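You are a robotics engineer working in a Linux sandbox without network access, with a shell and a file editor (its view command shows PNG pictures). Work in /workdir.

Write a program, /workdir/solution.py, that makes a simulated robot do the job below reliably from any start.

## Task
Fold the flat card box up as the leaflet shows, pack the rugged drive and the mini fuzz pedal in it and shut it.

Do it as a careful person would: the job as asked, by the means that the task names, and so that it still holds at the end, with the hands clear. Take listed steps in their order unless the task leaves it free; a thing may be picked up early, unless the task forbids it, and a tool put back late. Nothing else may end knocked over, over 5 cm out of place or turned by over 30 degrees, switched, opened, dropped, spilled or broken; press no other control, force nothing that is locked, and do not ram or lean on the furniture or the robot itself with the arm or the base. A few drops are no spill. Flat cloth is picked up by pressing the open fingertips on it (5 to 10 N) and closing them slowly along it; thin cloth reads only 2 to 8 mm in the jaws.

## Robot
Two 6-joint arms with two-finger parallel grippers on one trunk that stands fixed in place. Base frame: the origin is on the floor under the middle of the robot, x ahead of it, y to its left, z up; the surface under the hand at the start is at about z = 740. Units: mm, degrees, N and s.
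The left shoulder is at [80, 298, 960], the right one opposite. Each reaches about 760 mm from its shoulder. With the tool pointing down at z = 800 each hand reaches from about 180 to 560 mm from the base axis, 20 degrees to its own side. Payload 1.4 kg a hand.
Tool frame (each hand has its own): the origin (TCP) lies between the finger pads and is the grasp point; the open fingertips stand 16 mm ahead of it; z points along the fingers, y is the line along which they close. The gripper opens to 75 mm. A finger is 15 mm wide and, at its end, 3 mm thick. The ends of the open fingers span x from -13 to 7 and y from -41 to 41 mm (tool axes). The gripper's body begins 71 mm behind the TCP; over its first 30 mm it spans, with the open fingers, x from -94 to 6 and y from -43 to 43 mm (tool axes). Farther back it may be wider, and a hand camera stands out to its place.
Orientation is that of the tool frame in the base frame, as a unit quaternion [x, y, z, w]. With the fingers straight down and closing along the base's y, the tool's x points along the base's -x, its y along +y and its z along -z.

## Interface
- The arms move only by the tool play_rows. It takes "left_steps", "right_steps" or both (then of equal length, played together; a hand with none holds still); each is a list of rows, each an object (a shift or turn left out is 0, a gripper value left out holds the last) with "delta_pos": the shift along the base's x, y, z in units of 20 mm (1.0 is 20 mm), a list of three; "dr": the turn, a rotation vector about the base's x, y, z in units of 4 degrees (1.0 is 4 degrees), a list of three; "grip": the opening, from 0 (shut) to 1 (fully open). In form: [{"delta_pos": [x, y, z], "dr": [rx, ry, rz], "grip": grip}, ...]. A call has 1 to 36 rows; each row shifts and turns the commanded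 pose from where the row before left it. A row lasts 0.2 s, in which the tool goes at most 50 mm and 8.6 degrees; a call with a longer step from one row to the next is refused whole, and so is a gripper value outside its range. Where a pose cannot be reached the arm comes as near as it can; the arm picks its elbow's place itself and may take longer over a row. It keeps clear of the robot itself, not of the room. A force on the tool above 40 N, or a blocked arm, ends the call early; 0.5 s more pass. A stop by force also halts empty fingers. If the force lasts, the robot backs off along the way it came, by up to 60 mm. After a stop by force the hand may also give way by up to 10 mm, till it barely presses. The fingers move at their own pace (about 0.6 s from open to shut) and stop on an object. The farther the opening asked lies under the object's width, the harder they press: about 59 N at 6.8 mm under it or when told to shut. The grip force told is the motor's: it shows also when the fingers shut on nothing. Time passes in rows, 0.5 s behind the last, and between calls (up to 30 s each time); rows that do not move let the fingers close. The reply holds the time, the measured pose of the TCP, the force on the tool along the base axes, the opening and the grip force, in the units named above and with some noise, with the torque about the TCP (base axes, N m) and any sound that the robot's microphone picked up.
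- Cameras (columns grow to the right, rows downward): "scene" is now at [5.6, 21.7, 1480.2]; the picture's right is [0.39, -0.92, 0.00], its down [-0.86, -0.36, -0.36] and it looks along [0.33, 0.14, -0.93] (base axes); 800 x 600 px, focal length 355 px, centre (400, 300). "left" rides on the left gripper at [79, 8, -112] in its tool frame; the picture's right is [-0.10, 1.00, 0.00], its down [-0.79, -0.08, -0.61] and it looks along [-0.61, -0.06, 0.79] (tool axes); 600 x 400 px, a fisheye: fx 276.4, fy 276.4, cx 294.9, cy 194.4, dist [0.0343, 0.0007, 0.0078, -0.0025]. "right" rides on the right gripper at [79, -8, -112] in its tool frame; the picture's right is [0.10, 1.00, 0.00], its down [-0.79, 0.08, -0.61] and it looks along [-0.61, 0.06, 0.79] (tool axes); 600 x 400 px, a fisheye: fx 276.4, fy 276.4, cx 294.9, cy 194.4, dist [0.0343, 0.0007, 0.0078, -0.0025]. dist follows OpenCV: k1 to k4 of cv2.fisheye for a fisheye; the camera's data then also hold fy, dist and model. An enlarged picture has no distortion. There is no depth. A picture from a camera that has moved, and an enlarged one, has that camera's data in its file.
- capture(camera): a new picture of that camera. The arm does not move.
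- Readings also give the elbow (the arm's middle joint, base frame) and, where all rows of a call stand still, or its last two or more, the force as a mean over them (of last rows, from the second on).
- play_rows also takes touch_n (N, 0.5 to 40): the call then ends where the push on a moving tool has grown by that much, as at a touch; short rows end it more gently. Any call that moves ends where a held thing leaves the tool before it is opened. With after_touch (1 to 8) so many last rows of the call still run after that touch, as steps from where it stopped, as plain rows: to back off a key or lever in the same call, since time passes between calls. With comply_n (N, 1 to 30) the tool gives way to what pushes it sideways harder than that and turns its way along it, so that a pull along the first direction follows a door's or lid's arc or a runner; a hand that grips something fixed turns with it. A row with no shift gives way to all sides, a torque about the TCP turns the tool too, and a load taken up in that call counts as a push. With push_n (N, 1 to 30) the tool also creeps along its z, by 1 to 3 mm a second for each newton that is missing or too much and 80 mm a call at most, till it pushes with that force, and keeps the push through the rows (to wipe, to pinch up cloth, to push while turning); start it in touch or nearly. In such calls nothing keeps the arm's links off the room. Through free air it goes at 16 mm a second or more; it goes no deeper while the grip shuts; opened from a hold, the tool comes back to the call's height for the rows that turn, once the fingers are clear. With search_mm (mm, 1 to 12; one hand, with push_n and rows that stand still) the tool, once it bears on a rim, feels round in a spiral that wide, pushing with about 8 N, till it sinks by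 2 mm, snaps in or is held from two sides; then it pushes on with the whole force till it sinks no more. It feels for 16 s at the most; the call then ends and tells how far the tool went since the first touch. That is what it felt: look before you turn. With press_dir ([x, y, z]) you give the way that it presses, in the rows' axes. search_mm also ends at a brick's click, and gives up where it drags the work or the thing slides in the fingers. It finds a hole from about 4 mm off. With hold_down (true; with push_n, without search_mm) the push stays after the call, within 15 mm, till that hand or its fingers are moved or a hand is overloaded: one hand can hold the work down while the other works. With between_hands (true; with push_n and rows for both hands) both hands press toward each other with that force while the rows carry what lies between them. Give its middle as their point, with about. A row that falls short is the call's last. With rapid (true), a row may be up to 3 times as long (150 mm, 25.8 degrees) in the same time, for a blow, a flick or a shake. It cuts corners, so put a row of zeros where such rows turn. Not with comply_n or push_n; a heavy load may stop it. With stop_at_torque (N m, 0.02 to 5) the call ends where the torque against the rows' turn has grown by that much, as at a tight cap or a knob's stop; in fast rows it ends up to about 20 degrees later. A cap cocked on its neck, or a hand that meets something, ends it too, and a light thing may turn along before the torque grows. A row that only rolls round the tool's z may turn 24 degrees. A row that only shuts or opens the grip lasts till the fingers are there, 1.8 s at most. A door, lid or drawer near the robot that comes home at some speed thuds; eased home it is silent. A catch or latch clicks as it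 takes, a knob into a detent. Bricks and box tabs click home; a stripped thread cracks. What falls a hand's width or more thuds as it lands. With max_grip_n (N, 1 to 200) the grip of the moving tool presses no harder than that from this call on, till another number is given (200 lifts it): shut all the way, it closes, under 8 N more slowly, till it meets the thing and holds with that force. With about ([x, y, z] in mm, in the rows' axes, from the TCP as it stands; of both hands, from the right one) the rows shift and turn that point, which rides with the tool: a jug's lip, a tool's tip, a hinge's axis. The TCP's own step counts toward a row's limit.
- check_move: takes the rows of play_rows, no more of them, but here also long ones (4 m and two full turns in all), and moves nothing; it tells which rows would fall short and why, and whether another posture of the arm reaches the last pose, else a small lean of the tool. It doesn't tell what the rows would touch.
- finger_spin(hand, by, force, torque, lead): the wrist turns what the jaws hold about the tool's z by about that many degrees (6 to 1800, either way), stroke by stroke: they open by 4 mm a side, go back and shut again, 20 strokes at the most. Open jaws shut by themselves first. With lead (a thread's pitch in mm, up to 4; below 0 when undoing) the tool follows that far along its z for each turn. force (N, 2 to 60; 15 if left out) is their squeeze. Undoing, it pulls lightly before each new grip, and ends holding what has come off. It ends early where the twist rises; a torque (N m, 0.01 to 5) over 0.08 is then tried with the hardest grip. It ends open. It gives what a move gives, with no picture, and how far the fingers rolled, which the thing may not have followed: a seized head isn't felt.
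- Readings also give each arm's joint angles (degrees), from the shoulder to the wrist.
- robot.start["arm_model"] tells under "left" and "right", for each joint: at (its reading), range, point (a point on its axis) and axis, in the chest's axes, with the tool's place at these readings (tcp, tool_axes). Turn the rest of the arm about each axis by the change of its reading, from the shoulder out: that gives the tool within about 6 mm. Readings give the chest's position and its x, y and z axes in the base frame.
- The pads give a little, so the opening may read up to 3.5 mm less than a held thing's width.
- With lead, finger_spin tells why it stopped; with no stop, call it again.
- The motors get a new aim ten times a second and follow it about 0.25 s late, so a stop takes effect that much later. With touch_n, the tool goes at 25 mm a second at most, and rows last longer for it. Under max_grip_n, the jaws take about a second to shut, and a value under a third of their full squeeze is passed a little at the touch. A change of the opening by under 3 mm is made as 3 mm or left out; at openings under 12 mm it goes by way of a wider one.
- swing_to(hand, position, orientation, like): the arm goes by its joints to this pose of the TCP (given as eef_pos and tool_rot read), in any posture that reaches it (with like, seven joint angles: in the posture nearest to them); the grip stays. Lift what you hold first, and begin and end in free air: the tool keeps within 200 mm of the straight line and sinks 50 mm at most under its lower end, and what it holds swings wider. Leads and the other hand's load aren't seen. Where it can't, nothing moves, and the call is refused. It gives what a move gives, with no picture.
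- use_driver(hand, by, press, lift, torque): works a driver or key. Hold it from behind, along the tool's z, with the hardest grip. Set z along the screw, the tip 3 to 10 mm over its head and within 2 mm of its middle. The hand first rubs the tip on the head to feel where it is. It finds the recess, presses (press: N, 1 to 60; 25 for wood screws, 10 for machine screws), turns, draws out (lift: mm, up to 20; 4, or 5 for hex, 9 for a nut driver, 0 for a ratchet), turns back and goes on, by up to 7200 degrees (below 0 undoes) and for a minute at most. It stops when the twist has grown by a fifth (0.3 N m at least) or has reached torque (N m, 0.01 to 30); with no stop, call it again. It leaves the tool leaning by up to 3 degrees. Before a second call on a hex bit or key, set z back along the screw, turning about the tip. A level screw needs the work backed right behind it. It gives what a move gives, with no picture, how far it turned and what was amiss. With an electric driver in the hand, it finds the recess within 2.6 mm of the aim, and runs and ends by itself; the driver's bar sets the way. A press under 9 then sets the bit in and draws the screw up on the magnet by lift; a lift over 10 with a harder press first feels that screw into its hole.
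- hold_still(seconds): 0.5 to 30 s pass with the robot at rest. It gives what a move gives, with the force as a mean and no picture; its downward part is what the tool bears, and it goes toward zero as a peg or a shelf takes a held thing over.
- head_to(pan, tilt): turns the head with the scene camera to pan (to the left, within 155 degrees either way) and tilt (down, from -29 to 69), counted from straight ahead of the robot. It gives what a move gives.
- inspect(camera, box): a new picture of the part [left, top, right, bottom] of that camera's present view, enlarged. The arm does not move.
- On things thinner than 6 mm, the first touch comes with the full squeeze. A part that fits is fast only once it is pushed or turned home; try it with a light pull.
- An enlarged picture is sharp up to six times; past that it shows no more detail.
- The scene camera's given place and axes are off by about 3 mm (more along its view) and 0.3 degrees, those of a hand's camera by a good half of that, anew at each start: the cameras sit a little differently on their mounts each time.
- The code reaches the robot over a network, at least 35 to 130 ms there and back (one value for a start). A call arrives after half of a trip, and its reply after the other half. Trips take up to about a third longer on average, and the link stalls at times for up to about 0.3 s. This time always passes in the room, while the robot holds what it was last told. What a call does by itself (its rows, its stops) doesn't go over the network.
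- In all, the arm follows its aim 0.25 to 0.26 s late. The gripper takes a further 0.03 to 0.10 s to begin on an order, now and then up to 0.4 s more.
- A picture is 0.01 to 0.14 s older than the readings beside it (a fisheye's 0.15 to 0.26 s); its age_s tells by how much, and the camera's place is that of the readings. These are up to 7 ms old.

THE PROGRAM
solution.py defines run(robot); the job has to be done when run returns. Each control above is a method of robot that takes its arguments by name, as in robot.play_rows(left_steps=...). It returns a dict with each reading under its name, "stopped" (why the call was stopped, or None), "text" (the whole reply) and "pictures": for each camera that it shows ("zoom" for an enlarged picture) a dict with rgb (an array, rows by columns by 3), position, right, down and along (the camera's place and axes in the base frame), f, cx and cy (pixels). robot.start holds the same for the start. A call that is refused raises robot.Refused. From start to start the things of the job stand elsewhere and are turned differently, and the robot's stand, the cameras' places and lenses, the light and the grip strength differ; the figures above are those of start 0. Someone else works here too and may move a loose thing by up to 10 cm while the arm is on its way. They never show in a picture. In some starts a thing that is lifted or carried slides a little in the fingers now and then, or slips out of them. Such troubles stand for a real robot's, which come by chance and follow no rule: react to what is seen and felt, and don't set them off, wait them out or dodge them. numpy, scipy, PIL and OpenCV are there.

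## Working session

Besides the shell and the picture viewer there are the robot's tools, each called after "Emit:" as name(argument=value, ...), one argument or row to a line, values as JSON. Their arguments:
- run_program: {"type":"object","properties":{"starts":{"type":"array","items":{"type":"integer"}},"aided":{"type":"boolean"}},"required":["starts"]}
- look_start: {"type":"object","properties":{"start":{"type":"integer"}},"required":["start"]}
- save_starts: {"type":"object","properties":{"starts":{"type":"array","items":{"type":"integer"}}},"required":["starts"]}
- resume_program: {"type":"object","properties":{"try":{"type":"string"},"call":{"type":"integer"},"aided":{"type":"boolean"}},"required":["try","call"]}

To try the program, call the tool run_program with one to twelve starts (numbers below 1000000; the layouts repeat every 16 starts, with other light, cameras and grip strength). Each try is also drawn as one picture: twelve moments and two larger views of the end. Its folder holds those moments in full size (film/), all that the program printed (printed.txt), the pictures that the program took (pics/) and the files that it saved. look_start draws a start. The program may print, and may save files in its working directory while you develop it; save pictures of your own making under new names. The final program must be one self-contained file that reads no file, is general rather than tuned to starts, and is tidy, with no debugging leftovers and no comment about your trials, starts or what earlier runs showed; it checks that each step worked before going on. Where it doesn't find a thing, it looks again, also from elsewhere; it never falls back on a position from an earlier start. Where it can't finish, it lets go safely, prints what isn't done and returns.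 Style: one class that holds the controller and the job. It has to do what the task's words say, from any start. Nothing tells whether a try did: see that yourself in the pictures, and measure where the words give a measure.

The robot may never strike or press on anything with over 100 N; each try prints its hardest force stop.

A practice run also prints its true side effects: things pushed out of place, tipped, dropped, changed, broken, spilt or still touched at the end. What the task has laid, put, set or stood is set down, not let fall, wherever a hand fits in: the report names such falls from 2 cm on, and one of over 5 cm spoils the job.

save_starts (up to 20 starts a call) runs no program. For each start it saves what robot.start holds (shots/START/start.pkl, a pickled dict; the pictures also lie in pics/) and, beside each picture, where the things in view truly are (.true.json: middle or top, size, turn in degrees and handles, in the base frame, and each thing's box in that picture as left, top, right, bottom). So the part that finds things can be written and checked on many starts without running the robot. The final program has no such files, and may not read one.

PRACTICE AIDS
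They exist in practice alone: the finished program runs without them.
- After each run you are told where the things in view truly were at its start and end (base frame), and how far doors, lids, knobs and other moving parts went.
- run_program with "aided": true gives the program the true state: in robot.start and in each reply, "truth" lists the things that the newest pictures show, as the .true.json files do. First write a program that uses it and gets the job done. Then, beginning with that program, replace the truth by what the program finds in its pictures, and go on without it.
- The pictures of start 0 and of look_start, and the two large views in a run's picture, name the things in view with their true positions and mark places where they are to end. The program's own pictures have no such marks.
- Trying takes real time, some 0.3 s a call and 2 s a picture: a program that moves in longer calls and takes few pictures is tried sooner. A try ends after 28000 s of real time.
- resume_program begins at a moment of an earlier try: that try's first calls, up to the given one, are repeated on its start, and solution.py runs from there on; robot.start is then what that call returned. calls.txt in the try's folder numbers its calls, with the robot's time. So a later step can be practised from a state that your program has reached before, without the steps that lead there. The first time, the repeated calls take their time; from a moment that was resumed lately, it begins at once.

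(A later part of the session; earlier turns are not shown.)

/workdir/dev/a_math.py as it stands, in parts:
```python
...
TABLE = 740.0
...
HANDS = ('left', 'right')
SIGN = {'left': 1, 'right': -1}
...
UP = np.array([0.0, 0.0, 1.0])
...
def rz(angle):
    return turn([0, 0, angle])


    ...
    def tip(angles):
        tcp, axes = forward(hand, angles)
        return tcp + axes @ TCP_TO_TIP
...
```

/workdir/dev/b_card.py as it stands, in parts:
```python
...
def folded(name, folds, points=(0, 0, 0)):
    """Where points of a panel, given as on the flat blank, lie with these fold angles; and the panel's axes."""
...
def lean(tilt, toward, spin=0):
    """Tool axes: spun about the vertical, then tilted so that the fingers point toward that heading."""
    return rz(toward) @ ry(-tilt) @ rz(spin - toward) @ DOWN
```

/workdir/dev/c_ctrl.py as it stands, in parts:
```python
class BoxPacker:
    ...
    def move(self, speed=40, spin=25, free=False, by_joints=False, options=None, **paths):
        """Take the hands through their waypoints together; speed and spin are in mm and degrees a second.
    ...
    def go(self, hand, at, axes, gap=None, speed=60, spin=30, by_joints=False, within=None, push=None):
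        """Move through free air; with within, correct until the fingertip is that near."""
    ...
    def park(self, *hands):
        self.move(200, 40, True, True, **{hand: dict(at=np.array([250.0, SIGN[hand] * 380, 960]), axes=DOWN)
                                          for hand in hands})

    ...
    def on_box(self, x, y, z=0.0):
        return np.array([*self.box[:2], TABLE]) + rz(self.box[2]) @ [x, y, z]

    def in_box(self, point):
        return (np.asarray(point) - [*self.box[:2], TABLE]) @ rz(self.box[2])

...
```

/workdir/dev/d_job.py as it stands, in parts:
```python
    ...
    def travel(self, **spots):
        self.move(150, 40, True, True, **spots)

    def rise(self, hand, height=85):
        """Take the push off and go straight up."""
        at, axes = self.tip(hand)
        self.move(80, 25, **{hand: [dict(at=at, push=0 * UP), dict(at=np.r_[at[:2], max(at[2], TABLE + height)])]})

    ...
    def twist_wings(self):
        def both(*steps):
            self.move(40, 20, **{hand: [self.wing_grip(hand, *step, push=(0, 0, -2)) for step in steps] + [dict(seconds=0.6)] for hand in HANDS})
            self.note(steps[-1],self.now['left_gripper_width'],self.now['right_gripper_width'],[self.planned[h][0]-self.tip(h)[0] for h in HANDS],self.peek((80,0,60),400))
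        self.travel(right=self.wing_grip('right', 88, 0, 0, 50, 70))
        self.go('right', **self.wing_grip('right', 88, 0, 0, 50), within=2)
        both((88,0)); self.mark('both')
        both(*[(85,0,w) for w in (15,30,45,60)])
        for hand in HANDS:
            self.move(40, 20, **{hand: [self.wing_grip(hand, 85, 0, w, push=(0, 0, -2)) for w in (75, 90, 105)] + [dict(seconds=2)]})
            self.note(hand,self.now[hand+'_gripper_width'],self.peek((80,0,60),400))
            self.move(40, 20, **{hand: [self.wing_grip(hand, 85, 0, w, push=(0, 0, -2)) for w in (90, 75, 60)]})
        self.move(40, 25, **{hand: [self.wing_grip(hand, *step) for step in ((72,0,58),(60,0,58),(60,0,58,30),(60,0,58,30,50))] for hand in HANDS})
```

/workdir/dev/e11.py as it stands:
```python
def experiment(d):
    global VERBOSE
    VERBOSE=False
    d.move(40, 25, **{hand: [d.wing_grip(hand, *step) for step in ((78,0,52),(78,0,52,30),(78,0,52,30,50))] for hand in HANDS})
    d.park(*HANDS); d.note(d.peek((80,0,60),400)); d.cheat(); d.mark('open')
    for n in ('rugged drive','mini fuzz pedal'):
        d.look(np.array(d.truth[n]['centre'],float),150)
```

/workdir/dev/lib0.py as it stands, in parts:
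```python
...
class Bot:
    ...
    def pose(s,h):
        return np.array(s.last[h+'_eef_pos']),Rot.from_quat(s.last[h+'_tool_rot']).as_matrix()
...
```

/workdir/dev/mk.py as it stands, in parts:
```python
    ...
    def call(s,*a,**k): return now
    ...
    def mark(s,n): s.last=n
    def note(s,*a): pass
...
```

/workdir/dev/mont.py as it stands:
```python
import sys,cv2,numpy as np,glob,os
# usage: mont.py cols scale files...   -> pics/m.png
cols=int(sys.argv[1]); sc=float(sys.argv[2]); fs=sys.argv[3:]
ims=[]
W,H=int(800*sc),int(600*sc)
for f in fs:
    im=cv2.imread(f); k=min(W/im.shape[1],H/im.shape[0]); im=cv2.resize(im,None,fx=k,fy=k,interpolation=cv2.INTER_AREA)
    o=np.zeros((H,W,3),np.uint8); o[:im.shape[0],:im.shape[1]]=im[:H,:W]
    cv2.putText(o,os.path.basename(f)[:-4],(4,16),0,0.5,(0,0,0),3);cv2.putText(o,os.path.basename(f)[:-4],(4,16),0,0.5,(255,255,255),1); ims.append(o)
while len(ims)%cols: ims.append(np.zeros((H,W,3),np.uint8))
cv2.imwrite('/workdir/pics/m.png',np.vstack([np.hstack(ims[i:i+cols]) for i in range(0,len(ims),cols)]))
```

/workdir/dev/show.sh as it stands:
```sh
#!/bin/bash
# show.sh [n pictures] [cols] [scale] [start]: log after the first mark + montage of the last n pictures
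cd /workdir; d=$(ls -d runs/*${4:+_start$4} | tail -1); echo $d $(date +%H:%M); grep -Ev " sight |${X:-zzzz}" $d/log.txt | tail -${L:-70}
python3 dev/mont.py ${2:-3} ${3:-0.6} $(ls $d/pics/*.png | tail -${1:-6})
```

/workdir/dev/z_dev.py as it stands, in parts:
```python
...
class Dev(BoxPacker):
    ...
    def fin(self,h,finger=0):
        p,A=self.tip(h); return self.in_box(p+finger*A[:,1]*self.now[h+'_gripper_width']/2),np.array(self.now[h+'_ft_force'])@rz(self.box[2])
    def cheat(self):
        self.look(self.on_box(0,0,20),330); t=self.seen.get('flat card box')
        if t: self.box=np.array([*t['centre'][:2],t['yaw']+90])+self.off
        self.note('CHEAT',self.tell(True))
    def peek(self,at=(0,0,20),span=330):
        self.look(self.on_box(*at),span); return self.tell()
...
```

View /workdir/pics/m.png

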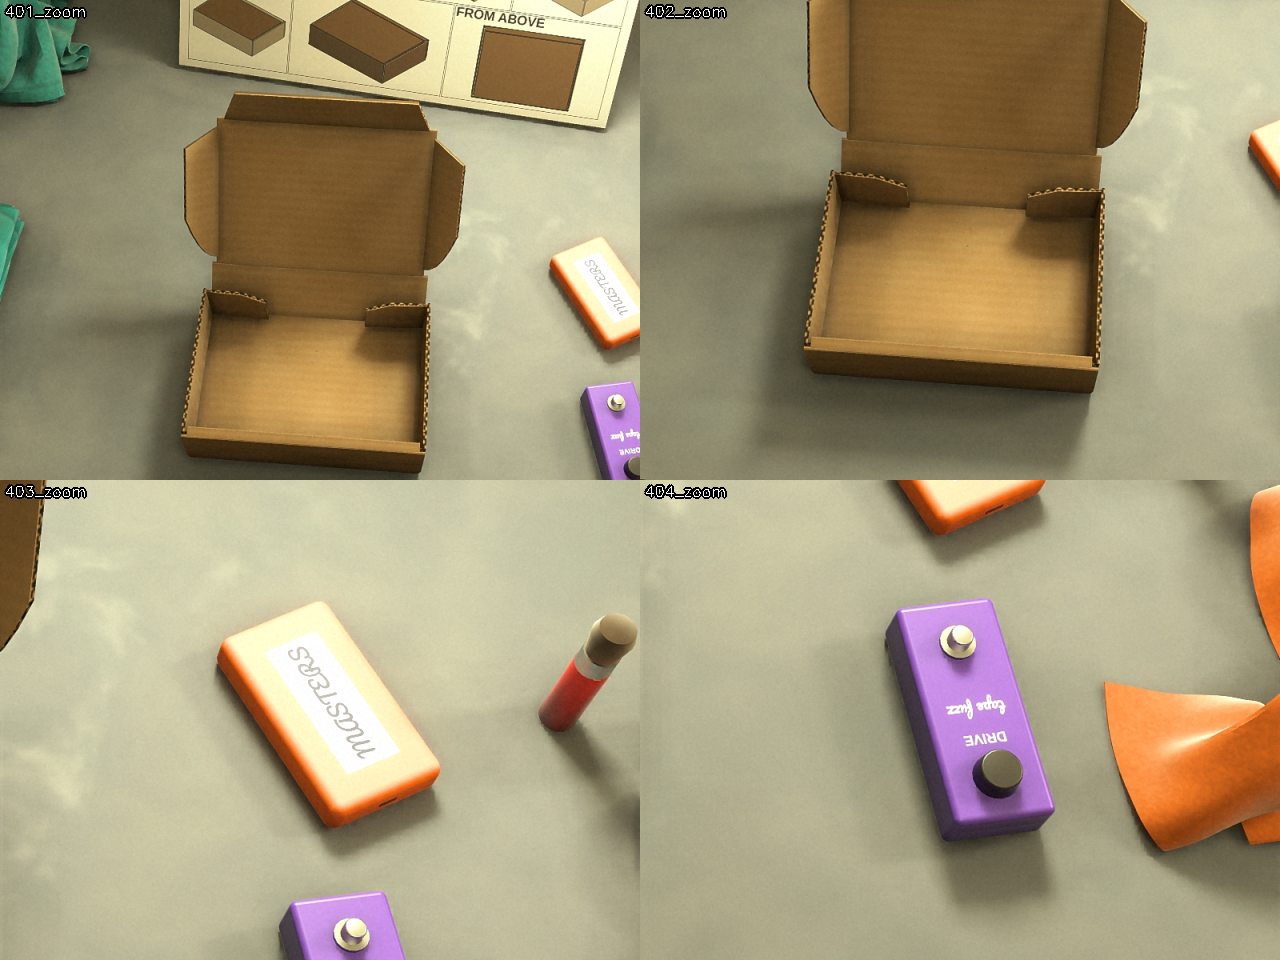

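```bash
cd /workdir && python3 - <<'E'
s=open('dev/d_job.py').read()
s=s.replace("((72,0,58),(60,0,58),(60,0,58,30),(60,0,58,30,50))","((78,0,52),(78,0,52,30),(78,0,52,30,50))")
s+='''
    def carry(self, hand, width, start, goal, pitch, height=56):
        """Take an item from one pose (x, y, z, heading) to another and set it down."""
        def spot(pose, up, gap, press=0):
            return dict(at=np.array(pose[:3]) + (5 + up) * UP + rz(pose[3]) @ [pitch / 8, 0, 0], gap=gap,
                        axes=lean(pitch, pose[3], pose[3]), push=-press * UP)
        self.travel(**{hand: spot(start, 75, 75)})
        self.go(hand, **spot(start, 25, 75), within=3)
        self.move(40, 25, True, **{hand: spot(start, 0, 75)})
        self.move(**{hand: [spot(start, 0, 0), dict(seconds=0.6)]})
        self.note('grip',self.now[hand+'_gripper_width'])
        self.move(100, 35, True, **{hand: [spot(start, height, 0), spot(goal, height, 0)]})
        self.go(hand, **spot(goal, 45, 0), within=3)
        self.note('over',self.now[hand+'_gripper_width'],self.fin(hand))
        self.move(40, **{hand: [spot(goal, 4, 0), spot(goal, 0, 0, 3), dict(seconds=0.4), dict(gap=width + 10), dict(seconds=0.6)]})
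        self.note('down',self.fin(hand))
        self.rise(hand)

    def wing_press(self, hand, back, lid, wing, force=0, pull=0, off=0):
        s = SIGN[hand]
        at, axes = folded(hand + ' wing', {'back': back, 'lid': lid, hand + ' wing': wing}, (198, s * 110, -2))
        inward = folded('lid', dict(back=back, lid=lid))[1][:, 2]
        return self.spot(at + [0, s * off, 0], lean(60, -72 * s, 18 * s), push=pull * np.minimum(inward, [1, 0, -0.3]) - [0, s * force, 0])

    def lower_lid(self, back, lid, wing):
        def both(speed, *steps):
            self.move(speed, **{hand: [self.wing_press(hand, *step) for step in steps] + [dict(seconds=0.4)] for hand in HANDS})
            self.note(steps[-1],[(self.planned[h][0]-self.tip(h)[0]) for h in HANDS],self.peek((30,0,60),300))
        high = {hand: self.wing_press(hand, back, lid, wing, off=40) for hand in HANDS}
        self.travel(**{hand: dict(high[hand], at=high[hand]['at'] + [-30, 0, 40]) for hand in HANDS})
        self.move(60, 25, True, **{hand: [high[hand], self.wing_press(hand, back, lid, wing, off=15)] for hand in HANDS})
        both(20, (back, lid, wing, 1))
        both(20, (back, lid, 70, 5), (back + 8, lid, 90, 9, 1))
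        self.mark('pressed')
        both(30, (70, 6, 97, 11, 2), (85, 8, 97, 11, 2.5))
        both(30, (90, 20, 97, 11, 3), (90, 35, 97, 11, 3))
        self.mark('entering')
        both(30, (90, 50, 97, 11, 3))
        both(30, (90, 65, 97, 11, 3.5))
'''
open('dev/d_job.py','w').write(s)
open('dev/e11.py','w').write('''def experiment(d):
    global VERBOSE
    VERBOSE=False
    for n,w,y in (('rugged drive',54,33),('mini fuzz pedal',40,-36)):
        t=d.truth[n]
        d.carry('right',w,[*t['centre'][:2],TABLE,(t['yaw']+180)%180-90],[*d.on_box(2,y,3),d.box[2]],12)
    d.park('right'); d.cheat(); d.mark('packed')
    d.lower_lid(46,8,50)
'''.replace("t=d.truth[n]","t=dict(centre=[481,-154],yaw=-56) if w==54 else dict(centre=[343,-172],yaw=107)"))
E
python3 dev/mk.py dev/e11.py 064 open
```

```text
resume call 344
```

Emit:
resume_program(
  try="064_start13",
  call=344,
  aided=true,
)

```text
start 13: the program ran to its end; ended at 669 s after 21 calls; force stops 1, the hardest at 40 N; side effects: post box is still touched; picture: runs/065_start13/film.png
truly, at the start (base frame, mm): flat card box middle [332.0, 72.0, 741.0], turned -71.0 degrees; rugged drive middle [481.0, -154.0, 749.0], turned -56.0 degrees; flat card box inside top [333.0, 72.0, 743.0], turned -71.0 degrees; mini fuzz pedal middle [343.0, -172.0, 756.0], turned 107.0 degrees; flat card box left side middle [296.0, 179.0, 741.0], turned to 0.0 degrees (shut 90.0, open 0.0); flat card box back wall middle [415.0, 100.0, 741.0], turned to -0.0 degrees (shut 90.0, open 0.0); flat card box front wall middle [248.0, 43.0, 741.0], turned to -0.0 degrees (shut 90.0, open 0.0); flat card box left back ear middle [379.0, 207.0, 741.0], turned to 0.0 degrees (shut 90.0, open 0.0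); flat card box left front ear middle [210.0, 150.0, 741.0], turned to -0.0 degrees (shut 90.0, open 0.0); flat card box wall top middle [225.0, 35.0, 741.0], turned to -0.0 degrees (shut 90.0, open 0.0); flat card box inner wall middle [202.0, 27.0, 741.0], turned to -0.0 degrees (shut 90.0, open 0.0); flat card box right side middle [368.0, -36.0, 741.0], turned to 0.0 degrees (shut 90.0, open 0.0); flat card box lid middle [494.0, 126.0, 741.0], turned to -0.0 degrees (shut 90.0, open 0.0); flat card box right back ear middle [451.0, -7.0, 741.0], turned to 0.0 degrees (shut 90.0, open 0.0); flat card box right front ear middle [283.0, -64.0, 741.0], turned to 0.0 degrees (shut 90.0, open 0.0); flat card box left lid wing middle [464.0, 225.0, 741.0], turned to 0.0 degrees (shut 90.0, open 0.0)
truly, at the end (base frame, mm): flat card box middle [336.0, 109.0, 741.0], turned -86.0 degrees; rugged drive middle [352.0, 101.0, 752.0], turned -93.0 degrees; flat card box inside top [338.0, 109.0, 743.0], turned -86.0 degrees; mini fuzz pedal middle [353.0, 41.0, 759.0], turned 92.0 degrees; flat card box right side middle [342.0, 17.0, 763.0], turned to 89.3 degrees (shut 90.0, open 0.0); flat card box right back ear middle [405.0, 46.0, 763.0], turned to 87.3 degrees (shut 90.0, open 0.0); flat card box right front ear middle [277.0, 40.0, 763.0], turned to 89.5 degrees (shut 90.0, open 0.0); flat card box inner wall middle [277.0, 105.0, 765.0], turned to 98.7 degrees (shut 90.0, open 0.0); flat card box front wall middle [269.0, 104.0, 763.0], turned to 89.4 degrees (shut 90.0, open 0.0); flat card box wall top middle [273.0, 104.0, 785.0], turned to 80.2 degrees (shut 90.0, open 0.0); flat card box back wall middle [418.0, 114.0, 757.0], turned to 44.7 degrees (shut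 90.0, open 0.0); flat card box right lid wing middle [473.0, 20.0, 828.0], turned to 49.1 degrees (shut 90.0, open 0.0); flat card box left back ear middle [394.0, 180.0, 763.0], turned to 92.4 degrees (shut 90.0, open 0.0); flat card box left front ear middle [268.0, 169.0, 764.0], turned to 89.5 degrees (shut 90.0, open 0.0); flat card box lid middle [474.0, 118.0, 818.0], turned to 4.1 degrees (shut 90.0, open 0.0); flat card box left side middle [330.0, 200.0, 763.0], turned to 88.6 degrees (shut 90.0, open 0.0)
truly, parts that move: flat card box left side turns from 90 (shut) to 0 (open) degrees: 0 at the start, 0 to 88.6 on the way, 88.6 at the end; flat card box back wall turns from 90 (shut) to 0 (open) degrees: -0 at the start, -0 to 66.2 on the way, 44.7 at the end; flat card box front wall turns from 90 (shut) to 0 (open) degrees: -0 at the start, -0 to 89.4 on the way, 89.4 at the end; flat card box left back ear turns from 90 (shut) to 0 (open) degrees: 0 at the start, 0 to 92.6 on the way, 92.4 at the end; flat card box left front ear turns from 90 (shut) to 0 (open) degrees: -0 at the start, -0 to 89.5 on the way, 89.5 at the end; flat card box wall top turns from 90 (shut) to 0 (open) degrees: -0 at the start, -0 to 80.2 on the way, 80.2 at the end; flat card box inner wall turns from 90 (shut) to 0 (open) degrees: -0 at the start, -0 to 98.8 on the way, 98.7 at the end; flat card box right side turns from 90 (shut) to 0 (open) degrees: 0 at the start, 0 to 89.3 on the way, 89.3 at the end
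EXC
```

```bash
cd /workdir && X=follow dev/show.sh 7 4 0.55
```

```text
runs/065_start13 07:05
349 grip 53.5
352 over 53.5 (array([ 3.6, 31.3, 51.3]), array([-1. ,  0.1, -4.7]))
353 down (array([-1.8, 26.7,  3.3]), array([-3.3, -4.4,  7. ]))
361 grip 39.6
364 over 39.6 (array([  3.7, -37.1,  51.8]), array([-0.9, -2.3, -4.7]))
365 STOPPED stopped in row 13 (right hand): the force on the tool passed its limit at 40 N (the readings are from after the stop); the commanded pose is now the measured one
365 EXC [('experiment', 941), ('carry', 824), ('move', 902), ('move', 342), ('play', 874), ('play', 387), ('call', 894)] RuntimeError('stop')
365 === MARK end t 669.4 F [-0.2, 0.0, 1.4] [-0.4, 0.1, 2.6]
```

View /workdir/pics/m.png

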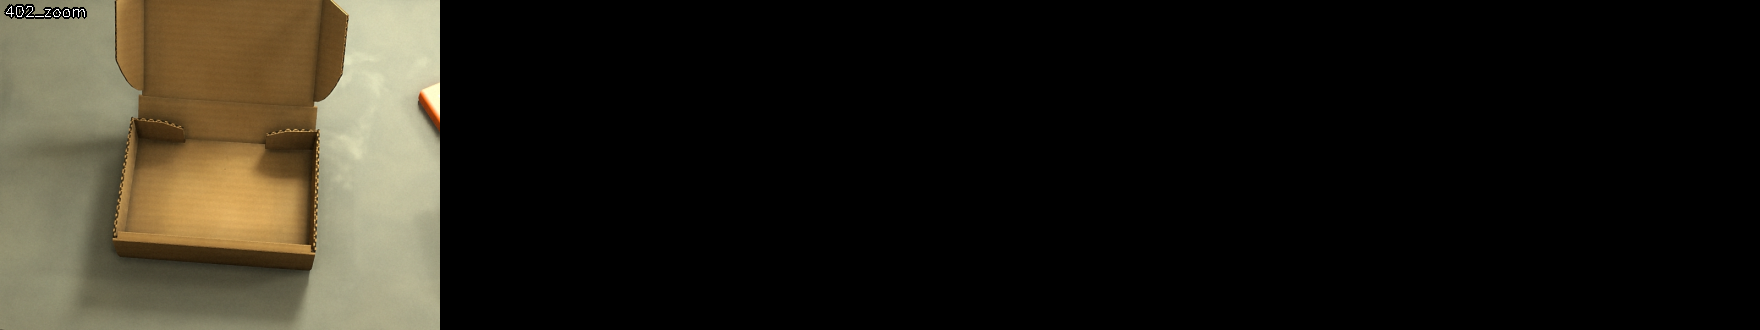

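```bash
cd /workdir && ls runs/065*/film/; tail -22 runs/065*/calls.txt | cut -c1-110; python3 dev/mont.py 3 0.6 $(ls runs/065*/film/* | sed -n '3,8p')
```

```text
00_616s.png
01_616s.png
02_616s.png
03_648s.png
04_648s.png
05_648s.png
06_648s.png
07_648s.png
08_648s.png
09_669s.png
10_669s.png
11_669s.png
344 625.5 s inspect
345 629.2 s play_rows
346 630.8 s play_rows
347 632.0 s play_rows
348 633.6 s play_rows
349 635.6 s play_rows
350 640.3 s play_rows
351 641.3 s play_rows
352 642.5 s play_rows
353 646.3 s play_rows
354 648.1 s play_rows
355 651.1 s play_rows
356 652.8 s play_rows
357 654.0 s play_rows
358 655.2 s play_rows
359 656.4 s play_rows
360 658.0 s play_rows
361 660.0 s play_rows
362 663.9 s play_rows
363 664.9 s play_rows
364 666.1 s play_rows
365 669.4 s play_rows
```

View /workdir/pics/m.png

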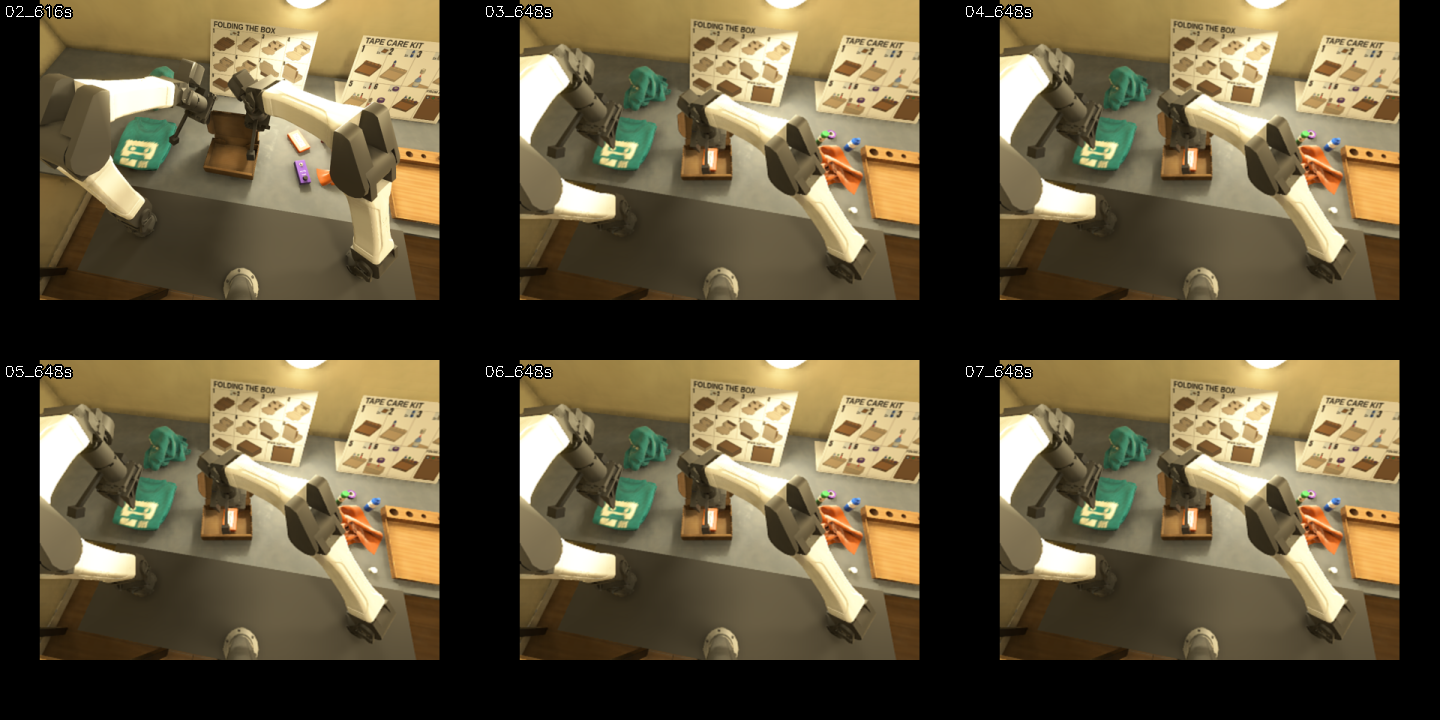

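```bash
cd /workdir && python3 - <<'E'
s=open('dev/d_job.py').read()
s=s.replace('''        self.move(100, 35, True, **{hand: [spot(start, height, 0), spot(goal, height, 0)]})
''','''        beside = [*self.on_box(-15, -170), self.box[2]]
        self.move(100, 35, True, **{hand: [spot(start, height, 0), spot(beside, height, 0), spot(goal, height, 0)]})
''')
s=s.replace('''        self.move(40, **{hand: [spot(goal, 4, 0), spot(goal, 0, 0, 3), dict(seconds=0.4), dict(gap=width + 10), dict(seconds=0.6)]})
        self.note('down',self.fin(hand))
        self.rise(hand)
''','''        self.go(hand, **spot(goal, 8, 0), speed=40, within=2)
        self.note('low',self.fin(hand))
        self.move(20, **{hand: [spot(goal, -1, 0), dict(seconds=0.4), dict(gap=width + 12), dict(seconds=0.6)]})
        self.note('down',self.fin(hand),self.peek())
        self.move(60, **{hand: [spot(goal, 60, width + 12), spot(beside, 70, 75)]})
        self.note(self.peek(),[(self.in_box(self.truth[n]['centre']),self.truth[n]['yaw']) for n in ('rugged drive','mini fuzz pedal') if n in self.truth])
''')
open('dev/d_job.py','w').write(s)
E
python3 dev/mk.py dev/e11.py 064 open
```

```text
resume call 344
```

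Emit:
resume_program(
  try="064_start13",
  call=344,
  aided=true,
)

```text
start 13: the program ran to its end; ended at 707 s after 46 calls; force stops 0; side effects: none; picture: runs/066_start13/film.png
truly, at the start (base frame, mm): flat card box middle [332.0, 72.0, 741.0], turned -71.0 degrees; rugged drive middle [481.0, -154.0, 749.0], turned -56.0 degrees; flat card box inside top [333.0, 72.0, 743.0], turned -71.0 degrees; mini fuzz pedal middle [343.0, -172.0, 756.0], turned 107.0 degrees; flat card box left side middle [296.0, 179.0, 741.0], turned to 0.0 degrees (shut 90.0, open 0.0); flat card box back wall middle [415.0, 100.0, 741.0], turned to -0.0 degrees (shut 90.0, open 0.0); flat card box front wall middle [248.0, 43.0, 741.0], turned to -0.0 degrees (shut 90.0, open 0.0); flat card box left back ear middle [379.0, 207.0, 741.0], turned to 0.0 degrees (shut 90.0, open 0.0); flat card box left front ear middle [210.0, 150.0, 741.0], turned to -0.0 degrees (shut 90.0, open 0.0); flat card box wall top middle [225.0, 35.0, 741.0], turned to -0.0 degrees (shut 90.0, open 0.0); flat card box inner wall middle [202.0, 27.0, 741.0], turned to -0.0 degrees (shut 90.0, open 0.0); flat card box right side middle [368.0, -36.0, 741.0], turned to 0.0 degrees (shut 90.0, open 0.0); flat card box lid middle [494.0, 126.0, 741.0], turned to -0.0 degrees (shut 90.0, open 0.0); flat card box right back ear middle [451.0, -7.0, 741.0], turned to 0.0 degrees (shut 90.0, open 0.0); flat card box right front ear middle [283.0, -64.0, 741.0], turned to 0.0 degrees (shut 90.0, open 0.0); flat card box left lid wing middle [464.0, 225.0, 741.0], turned to 0.0 degrees (shut 90.0, open 0.0)
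truly, at the end (base frame, mm): flat card box middle [351.0, 81.0, 741.0], turned -86.0 degrees; rugged drive middle [352.0, 112.0, 752.0], turned -86.0 degrees; flat card box inside top [353.0, 81.0, 743.0], turned -86.0 degrees; mini fuzz pedal middle [358.0, 44.0, 759.0], turned 94.0 degrees; flat card box right front ear middle [293.0, 11.0, 764.0], turned to 89.5 degrees (shut 90.0, open 0.0); flat card box left front ear middle [283.0, 141.0, 764.0], turned to 89.5 degrees (shut 90.0, open 0.0); flat card box right side middle [358.0, -11.0, 763.0], turned to 88.6 degrees (shut 90.0, open 0.0); flat card box left side middle [344.0, 173.0, 763.0], turned to 88.6 degrees (shut 90.0, open 0.0); flat card box wall top middle [288.0, 76.0, 785.0], turned to 80.2 degrees (shut 90.0, open 0.0); flat card box inner wall middle [292.0, 76.0, 765.0], turned to 98.8 degrees (shut 90.0, open 0.0); flat card box front wall middle [285.0, 76.0, 763.0], turned to 89.4 degrees (shut 90.0, open 0.0); flat card box right back ear middle [418.0, 18.0, 763.0], turned to 93.4 degrees (shut 90.0, open 0.0); flat card box left back ear middle [408.0, 153.0, 763.0], turned to 92.5 degrees (shut 90.0, open 0.0); flat card box back wall middle [433.0, 87.0, 757.0], turned to 45.1 degrees (shut 90.0, open 0.0); flat card box right lid wing middle [486.0, -4.0, 830.0], turned to 60.9 degrees (shut 90.0, open 0.0); flat card box left lid wing middle [472.0, 185.0, 830.0], turned to 60.9 degrees (shut 90.0, open 0.0)
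truly, parts that move: flat card box left side turns from 90 (shut) to 0 (open) degrees: 0 at the start, 0 to 88.6 on the way, 88.6 at the end; flat card box back wall turns from 90 (shut) to 0 (open) degrees: -0 at the start, -0 to 66.2 on the way, 45.1 at the end; flat card box front wall turns from 90 (shut) to 0 (open) degrees: -0 at the start, -0 to 89.4 on the way, 89.4 at the end; flat card box left back ear turns from 90 (shut) to 0 (open) degrees: 0 at the start, 0 to 92.6 on the way, 92.5 at the end; flat card box left front ear turns from 90 (shut) to 0 (open) degrees: -0 at the start, -0 to 89.5 on the way, 89.5 at the end; flat card box wall top turns from 90 (shut) to 0 (open) degrees: -0 at the start, -0 to 80.2 on the way, 80.2 at the end; flat card box inner wall turns from 90 (shut) to 0 (open) degrees: -0 at the start, -0 to 98.8 on the way, 98.8 at the end; flat card box right side turns from 90 (shut) to 0 (open) degrees: 0 at the start, 0 to 88.6 on the way, 88.6 at the end
```

```bash
cd /workdir && X=follow dev/show.sh 8 4 0.55
```

```text
runs/066_start13 07:07
349 grip 53.5
352 over 53.5 (array([ 4.7, 34.3, 53.4]), array([-2.8, -1.2, -4.3]))
354 low (array([ 3.9, 32.1, 14.5]), array([-2.5, -2. , -4.2]))
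356 down (array([ 0.5, 30.7,  6.2]), array([-1.1, -0.5,  3.5])) B=46 L=5 rb=93
358 rw=49 [(array([ 2.5, 31.9, 12. ]), -85.0), (array([ -33.2, -250. ,   16. ]), 107.0)]
363 grip 39.6
366 over 39.6 (array([  2.9, -37.1,  50.6]), array([ 0.4, -1. , -5.2]))
370 low (array([  4.5, -37. ,  14. ]), array([-2. , -1. , -5.9]))
372 down (array([  1.5, -37.8,   7.1]), array([-0.7, -1.7,  3.1])) 
374  [(array([ 2.5, 31.9, 12. ]), -85.0), (array([  2.3, -36.3,  19. ]), 95.0)]
376 CHEAT lb=92 lf=90 lw=50 ls=89 T=80 box=[353, 81, 741],5,t0
376 === MARK packed t 684.9 F [0.4, -1.3, 0.3] [6.8, -1.0, 2.4]
380 (46, 8, 50, 1) [array([ 0.1, -2.3,  2.1]), array([-0.9,  3.2,  1.7])] B=44 lw=65 L=4 fl=43 rw=62 box=[353, 80, 741],5,t0
382 (54, 8, 90, 9, 1) [array([ 8.9, 12.3, -0.8]), array([  9.3, -11.9,  -1.3])] B=56 lw=110 L=6 rw=110
382 === MARK pressed t 695.6 F [7.6, 6.8, -3.4] [10.8, -1.9, -3.6]
384 (85, 8, 97, 11, 2.5) [array([24.5, 22.9, -6.4]), array([ 29.3, -20.3,  -6.3])] lw=61 L=4 rw=61 box=[351, 81, 741],4,t0
386 (90, 35, 97, 11, 3) [array([27.3, 19.5, -8.1]), array([ 29. , -15.1,  -7.5])] B=45
386 === MARK entering t 702.5 F [1.0, 1.4, 3.5] [1.7, -1.7, 5.2]
388 (90, 50, 97, 11, 3) [array([26.2, 18.6, -9.2]), array([ 26.3, -12.7,  -5.3])] 
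390 (90, 65, 97, 11, 3.5) [array([ 25.9,  18.1, -10.5]), array([ 23.5, -11.3,  -2.1])] 
390 === MARK end t 706.4 F [0.8, 0.8, 5.8] [2.4, -1.8, 4.4]
```

View /workdir/pics/m.png

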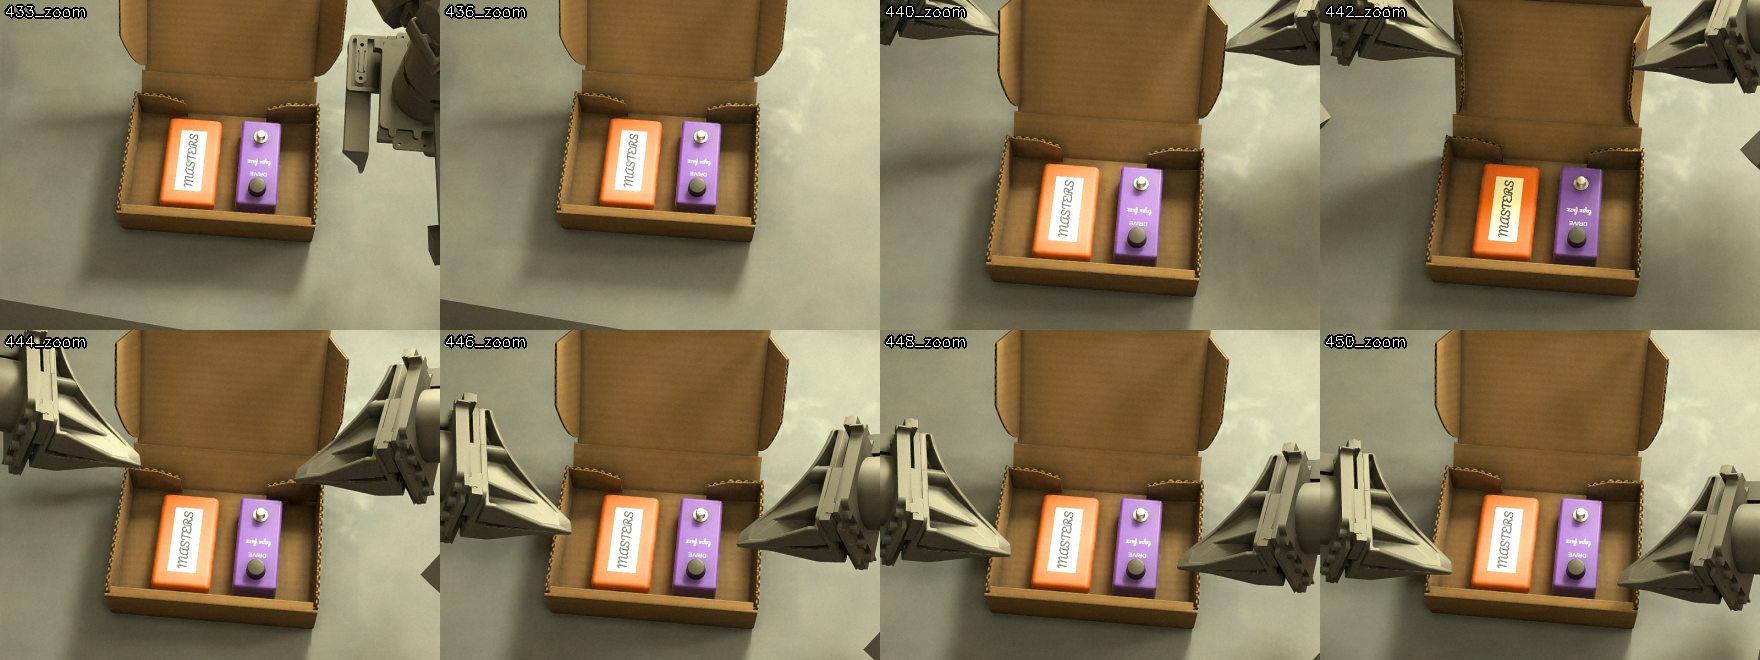

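```bash
cd /workdir && python3 - <<'E'
s=open('dev/d_job.py').read()
i=s.index("    def wing_press(")
s=s[:i]+'''    def wing_press(self, hand, back, lid, wing, force=0, pull=0, off=0):
        s = SIGN[hand]
        at, axes = folded(hand + ' wing', {'back': back, 'lid': lid, hand + ' wing': wing}, (200, s * 105, -3))
        inward = folded('lid', dict(back=back, lid=lid))[1][:, 2]
        return self.spot(at + [0, s * off, 0], lean(60, -75 * s, s * min(100, 185 - back - lid)),
                         push=pull * np.minimum(inward, [1, 0, -0.3]) - [0, s * force, 0])

    def lower_lid(self, back, lid, wing):
        def both(speed, *steps):
            self.move(speed, **{hand: [self.wing_press(hand, *step) for step in steps] + [dict(seconds=0.4)] for hand in HANDS})
            self.note(steps[-1],[(self.planned[h][0]-self.tip(h)[0]) for h in HANDS],self.peek((30,0,60),300))
        high = {hand: self.wing_press(hand, back, lid, wing, off=40) for hand in HANDS}
        self.travel(**{hand: dict(high[hand], at=high[hand]['at'] + [-30, 0, 40]) for hand in HANDS})
        self.move(60, 25, True, **{hand: [high[hand], self.wing_press(hand, back, lid, wing, off=15)] for hand in HANDS})
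        both(20, (back, lid, wing, 0.3), (back+3, lid, 70, 3, 0.3))
        self.mark('pressed')
        both(30, (70, 6, 75, 4, 0.7), (85, 8, 78, 4.5, 1))
        both(30, (90, 20, 85, 5.5, 1.3), (90, 35, 95, 7, 1.3))
        self.mark('entering')
        both(30, (90, 50, 95, 7, 1.3))
        both(30, (90, 65, 95, 7, 1.5))
'''
open('dev/d_job.py','w').write(s)
open('dev/e11.py','w').write('''def experiment(d):
    global VERBOSE
    VERBOSE=False
    d.lower_lid(46,5,50); d.mark('low')
    d.move(30,**{h:[d.wing_press(h,90,65,90,0,1),d.wing_press(h,90,65,90,0,0,30)] for h in HANDS}); d.note(d.peek())
    d.call('hold_still',seconds=10); d.note(d.peek())
''')
E
python3 dev/mk.py dev/e11.py 066 packed
```

```text
resume call 376
DRY EXC [('experiment', 943), ('lower_lid', 844), ('travel', 604), ('move', 906), ('move', 337)] RuntimeError('the right hand does not reach [481. -48. 889.] [ 11.6  32.3 114.3  -2.3  35.9 122.3]')
```

Emit:
resume_program(
  try="066_start13",
  call=376,
  aided=true,
)

```text
start 13: the program ran to its end; ended at 685 s after 0 calls; force stops 0; side effects: none; picture: runs/067_start13/film.png
truly, at the start (base frame, mm): flat card box middle [332.0, 72.0, 741.0], turned -71.0 degrees; rugged drive middle [481.0, -154.0, 749.0], turned -56.0 degrees; flat card box inside top [333.0, 72.0, 743.0], turned -71.0 degrees; mini fuzz pedal middle [343.0, -172.0, 756.0], turned 107.0 degrees; flat card box left side middle [296.0, 179.0, 741.0], turned to 0.0 degrees (shut 90.0, open 0.0); flat card box back wall middle [415.0, 100.0, 741.0], turned to -0.0 degrees (shut 90.0, open 0.0); flat card box front wall middle [248.0, 43.0, 741.0], turned to -0.0 degrees (shut 90.0, open 0.0); flat card box left back ear middle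 [379.0, 207.0, 741.0], turned to 0.0 degrees (shut 90.0, open 0.0); flat card box left front ear middle [210.0, 150.0, 741.0], turned to -0.0 degrees (shut 90.0, open 0.0); flat card box wall top middle [225.0, 35.0, 741.0], turned to -0.0 degrees (shut 90.0, open 0.0); flat card box inner wall middle [202.0, 27.0, 741.0], turned to -0.0 degrees (shut 90.0, open 0.0); flat card box right side middle [368.0, -36.0, 741.0], turned to 0.0 degrees (shut 90.0, open 0.0); flat card box lid middle [494.0, 126.0, 741.0], turned to -0.0 degrees (shut 90.0, open 0.0); flat card box right back ear middle [451.0, -7.0, 741.0], turned to 0.0 degrees (shut 90.0, open 0.0); flat card box right front ear middle [283.0, -64.0, 741.0], turned to 0.0 degrees (shut 90.0, open 0.0); flat card box left lid wing middle [464.0, 225.0, 741.0], turned to 0.0 degrees (shut 90.0, open 0.0)
truly, at the end (base frame, mm): flat card box middle [353.0, 81.0, 741.0], turned -85.0 degrees; rugged drive middle [353.0, 112.0, 752.0], turned -85.0 degrees; flat card box inside top [354.0, 81.0, 743.0], turned -85.0 degrees; mini fuzz pedal middle [359.0, 44.0, 759.0], turned 95.0 degrees; cleaner bottle cap middle [241.0, -420.0, 748.0], turned 90.0 degrees; folded teal t-shirt middle [365.0, 457.0, 771.0], turned -89.0 degrees; duster middle [386.0, -344.0, 756.0], its own corners [[372.0, -228.0, 742.0], [313.0, -317.0, 741.0], [302.0, -437.0, 741.0], [453.0, -351.0, 741.0]], 29% lying open; folded teal t-shirt middle [373.0, 462.0, 750.0], turned -91.0 degrees; flat card box left side middle [345.0, 172.0, 763.0], turned to 88.6 degrees (shut 90.0, open 0.0); flat card box left front ear middle [284.0, 140.0, 764.0], turned to 89.5 degrees (shut 90.0, open 0.0); flat card box left lid wing middle [471.0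, 188.0, 830.0], turned to 50.4 degrees (shut 90.0, open 0.0); head cleaner bottle middle [495.0, -435.0, 780.0], turned -90.0 degrees; swab tube middle [500.0, -315.0, 780.0], turned -90.0 degrees; dust brush middle [500.0, -255.0, 776.0], turned -90.0 degrees; flat card box left back ear middle [409.0, 153.0, 763.0], turned to 92.5 degrees (shut 90.0, open 0.0); flat card box wall top middle [289.0, 75.0, 785.0], turned to 80.1 degrees (shut 90.0, open 0.0)
truly, parts that move: flat card box left side turns from 90 (shut) to 0 (open) degrees: 0 at the start, 0 to 88.6 on the way, 88.6 at the end; flat card box back wall turns from 90 (shut) to 0 (open) degrees: -0 at the start, -0 to 66.2 on the way, 46.4 at the end; flat card box front wall turns from 90 (shut) to 0 (open) degrees: -0 at the start, -0 to 89.4 on the way, 89.4 at the end; flat card box left back ear turns from 90 (shut) to 0 (open) degrees: 0 at the start, 0 to 92.6 on the way, 92.5 at the end; flat card box left front ear turns from 90 (shut) to 0 (open) degrees: -0 at the start, -0 to 89.5 on the way, 89.5 at the end; flat card box wall top turns from 90 (shut) to 0 (open) degrees: -0 at the start, -0 to 80.1 on the way, 80.1 at the end; flat card box inner wall turns from 90 (shut) to 0 (open) degrees: -0 at the start, -0 to 98.8 on the way, 98.8 at the end; flat card box right side turns from 90 (shut) to 0 (open) degrees: 0 at the start, 0 to 88.6 on the way, 88.6 at the end
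EXC
```

```bash
cd /workdir && X=follow dev/show.sh 8 4 0.55
```

```text
runs/067_start13 07:09
376 EXC [('experiment', 943), ('lower_lid', 844), ('travel', 604), ('move', 906), ('move', 337)] RuntimeError('the right hand does not reach [481. -48. 889.] [ 11.6  32.3 114.3  -2.3  35.9 122.3]')
376 === MARK end t 685.0 F [0.0, -0.8, 0.8] [7.5, -0.4, 2.0]
```

View /workdir/pics/m.png

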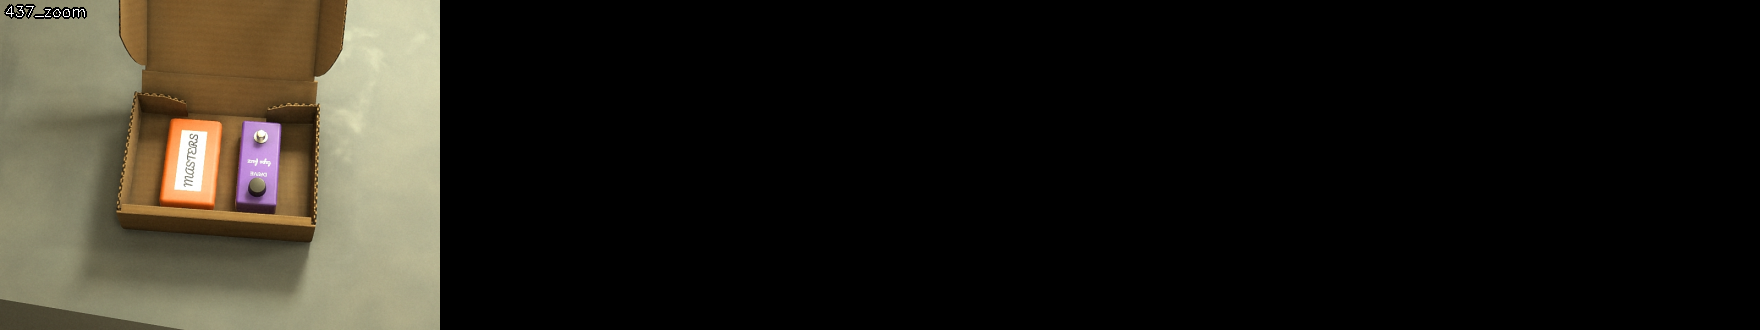

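```bash
cd /workdir && sed -i 's/s \* min(100, 185 - back - lid)/s * min(82, 175 - back - lid)/' dev/d_job.py && python3 dev/mk.py dev/e11.py 066 packed
```

```text
resume call 376
```

Emit:
resume_program(
  try="066_start13",
  call=376,
  aided=true,
)

```text
start 13: the program ran to its end; ended at 718 s after 16 calls; force stops 0; side effects: post box right dust is still touched; picture: runs/068_start13/film.png
truly, at the start (base frame, mm): flat card box middle [332.0, 72.0, 741.0], turned -71.0 degrees; rugged drive middle [481.0, -154.0, 749.0], turned -56.0 degrees; flat card box inside top [333.0, 72.0, 743.0], turned -71.0 degrees; mini fuzz pedal middle [343.0, -172.0, 756.0], turned 107.0 degrees; flat card box left side middle [296.0, 179.0, 741.0], turned to 0.0 degrees (shut 90.0, open 0.0); flat card box back wall middle [415.0, 100.0, 741.0], turned to -0.0 degrees (shut 90.0, open 0.0); flat card box front wall middle [248.0, 43.0, 741.0], turned to -0.0 degrees (shut 90.0, open 0.0); flat card box left back ear middle [379.0, 207.0, 741.0], turned to 0.0 degrees (shut 90.0, open 0.0); flat card box left front ear middle [210.0, 150.0, 741.0], turned to -0.0 degrees (shut 90.0, open 0.0); flat card box wall top middle [225.0, 35.0, 741.0], turned to -0.0 degrees (shut 90.0, open 0.0); flat card box inner wall middle [202.0, 27.0, 741.0], turned to -0.0 degrees (shut 90.0, open 0.0); flat card box right side middle [368.0, -36.0, 741.0], turned to 0.0 degrees (shut 90.0, open 0.0); flat card box lid middle [494.0, 126.0, 741.0], turned to -0.0 degrees (shut 90.0, open 0.0); flat card box right back ear middle [451.0, -7.0, 741.0], turned to 0.0 degrees (shut 90.0, open 0.0); flat card box right front ear middle [283.0, -64.0, 741.0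], turned to 0.0 degrees (shut 90.0, open 0.0); flat card box left lid wing middle [464.0, 225.0, 741.0], turned to 0.0 degrees (shut 90.0, open 0.0)
truly, at the end (base frame, mm): flat card box middle [330.0, 53.0, 741.0], turned -84.0 degrees; rugged drive middle [331.0, 85.0, 752.0], turned -84.0 degrees; flat card box inside top [332.0, 54.0, 743.0], turned -84.0 degrees; mini fuzz pedal middle [340.0, 18.0, 759.0], turned 97.0 degrees; flat card box right lid wing middle [347.0, -48.0, 805.0], turned to 18.3 degrees (shut 90.0, open 0.0); flat card box left lid wing middle [324.0, 155.0, 805.0], turned to 18.7 degrees (shut 90.0, open 0.0); flat card box right side middle [341.0, -38.0, 763.0], turned to 88.4 degrees (shut 90.0, open 0.0); flat card box left side middle [320.0, 145.0, 763.0], turned to 88.4 degrees (shut 90.0, open 0.0); flat card box right front ear middle [275.0, -18.0, 764.0], turned to 89.9 degrees (shut 90.0, open 0.0); flat card box right back ear middle [398.0, -7.0, 764.0], turned to 96.3 degrees (shut 90.0, open 0.0); flat card box lid middle [339.0, 54.0, 808.0], turned to 66.4 degrees (shut 90.0, open 0.0); flat card box lid flap middle [267.0, 46.0, 826.0], turned to 43.6 degrees (shut 90.0, open 0.0); flat card box left back ear middle [383.0, 128.0, 764.0], turned to 96.2 degrees (shut 90.0, open 0.0); flat card box wall top middle [267.0, 46.0, 785.0], turned to 80.2 degrees (shut 90.0, open 0.0); flat card box left front ear middle [260.0, 111.0, 764.0], turned to 89.9 degrees (shut 90.0, open 0.0); flat card box inner wall middle [271.0, 47.0, 765.0], turned to 98.7 degrees (shut 90.0, open 0.0)
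truly, parts that move: flat card box left side turns from 90 (shut) to 0 (open) degrees: 0 at the start, 0 to 88.6 on the way, 88.4 at the end; flat card box back wall turns from 90 (shut) to 0 (open) degrees: -0 at the start, -0 to 90.7 on the way, 90.7 at the end; flat card box front wall turns from 90 (shut) to 0 (open) degrees: -0 at the start, -0 to -0 on the way, -0 at the end; flat card box left back ear turns from 90 (shut) to 0 (open) degrees: 0 at the start, 0 to 101.3 on the way, 96.2 at the end; flat card box left front ear turns from 90 (shut) to 0 (open) degrees: -0 at the start, -0 to 89.9 on the way, 89.9 at the end; flat card box wall top turns from 90 (shut) to 0 (open) degrees: -0 at the start, -0 to 80.2 on the way, 80.2 at the end; flat card box inner wall turns from 90 (shut) to 0 (open) degrees: -0 at the start, -0 to 98.8 on the way, 98.7 at the end; flat card box right side turns from 90 (shut) to 0 (open) degrees: 0 at the start, 0 to 88.6 on the way, 88.4 at the end
```

```bash
cd /workdir && X=follow dev/show.sh 8 4 0.55
```

```text
runs/068_start13 07:10
380 (49, 5, 70, 3, 0.3) [array([3.4, 4. , 1.9]), array([ 4.4, -5.7,  3. ])] B=60 L=6 fl=43 box=[353, 80, 741],5,t0
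380 === MARK pressed t 693.5 F [7.7, 4.9, -4.8] [10.8, 0.9, -4.6]
382 (85, 8, 78, 4.5, 1) [array([ 7.7,  8.5, -0.7]), array([ 8.8, -6.9,  1.7])] B=91 L=11 box=[340, 78, 741],4,t0
384 (90, 35, 95, 7, 1.3) [array([11.2,  9.7, -5.4]), array([10.2, -8.9, -5. ])] lb=93 L=41 fl=44 box=[332, 77, 741],5,t0
384 === MARK entering t 701.1 F [2.6, 3.7, 2.6] [2.7, -1.5, 5.4]
386 (90, 50, 95, 7, 1.3) [array([ 8.3,  9.8, -8.7]), array([  7.9, -10.4,  -9.2])] lw=40 L=53 rw=40
388 (90, 65, 95, 7, 1.5) [array([  9.9,  10.9, -11.3]), array([  7.7, -11.5, -11.8])] lb=101 lw=17 ls=88 L=67 rb=103 rw=17 rs=88
388 === MARK low t 705.0 F [1.3, 2.0, 6.3] [2.0, -1.4, 7.0]
390 lb=96 lw=19 L=66 rb=96 rw=18 box=[330, 54, 741],7,t0
392 box=[330, 53, 741],6,t0
392 === MARK end t 718.0 F [-4.0, -4.4, 3.4] [3.3, 3.9, -4.1]
```

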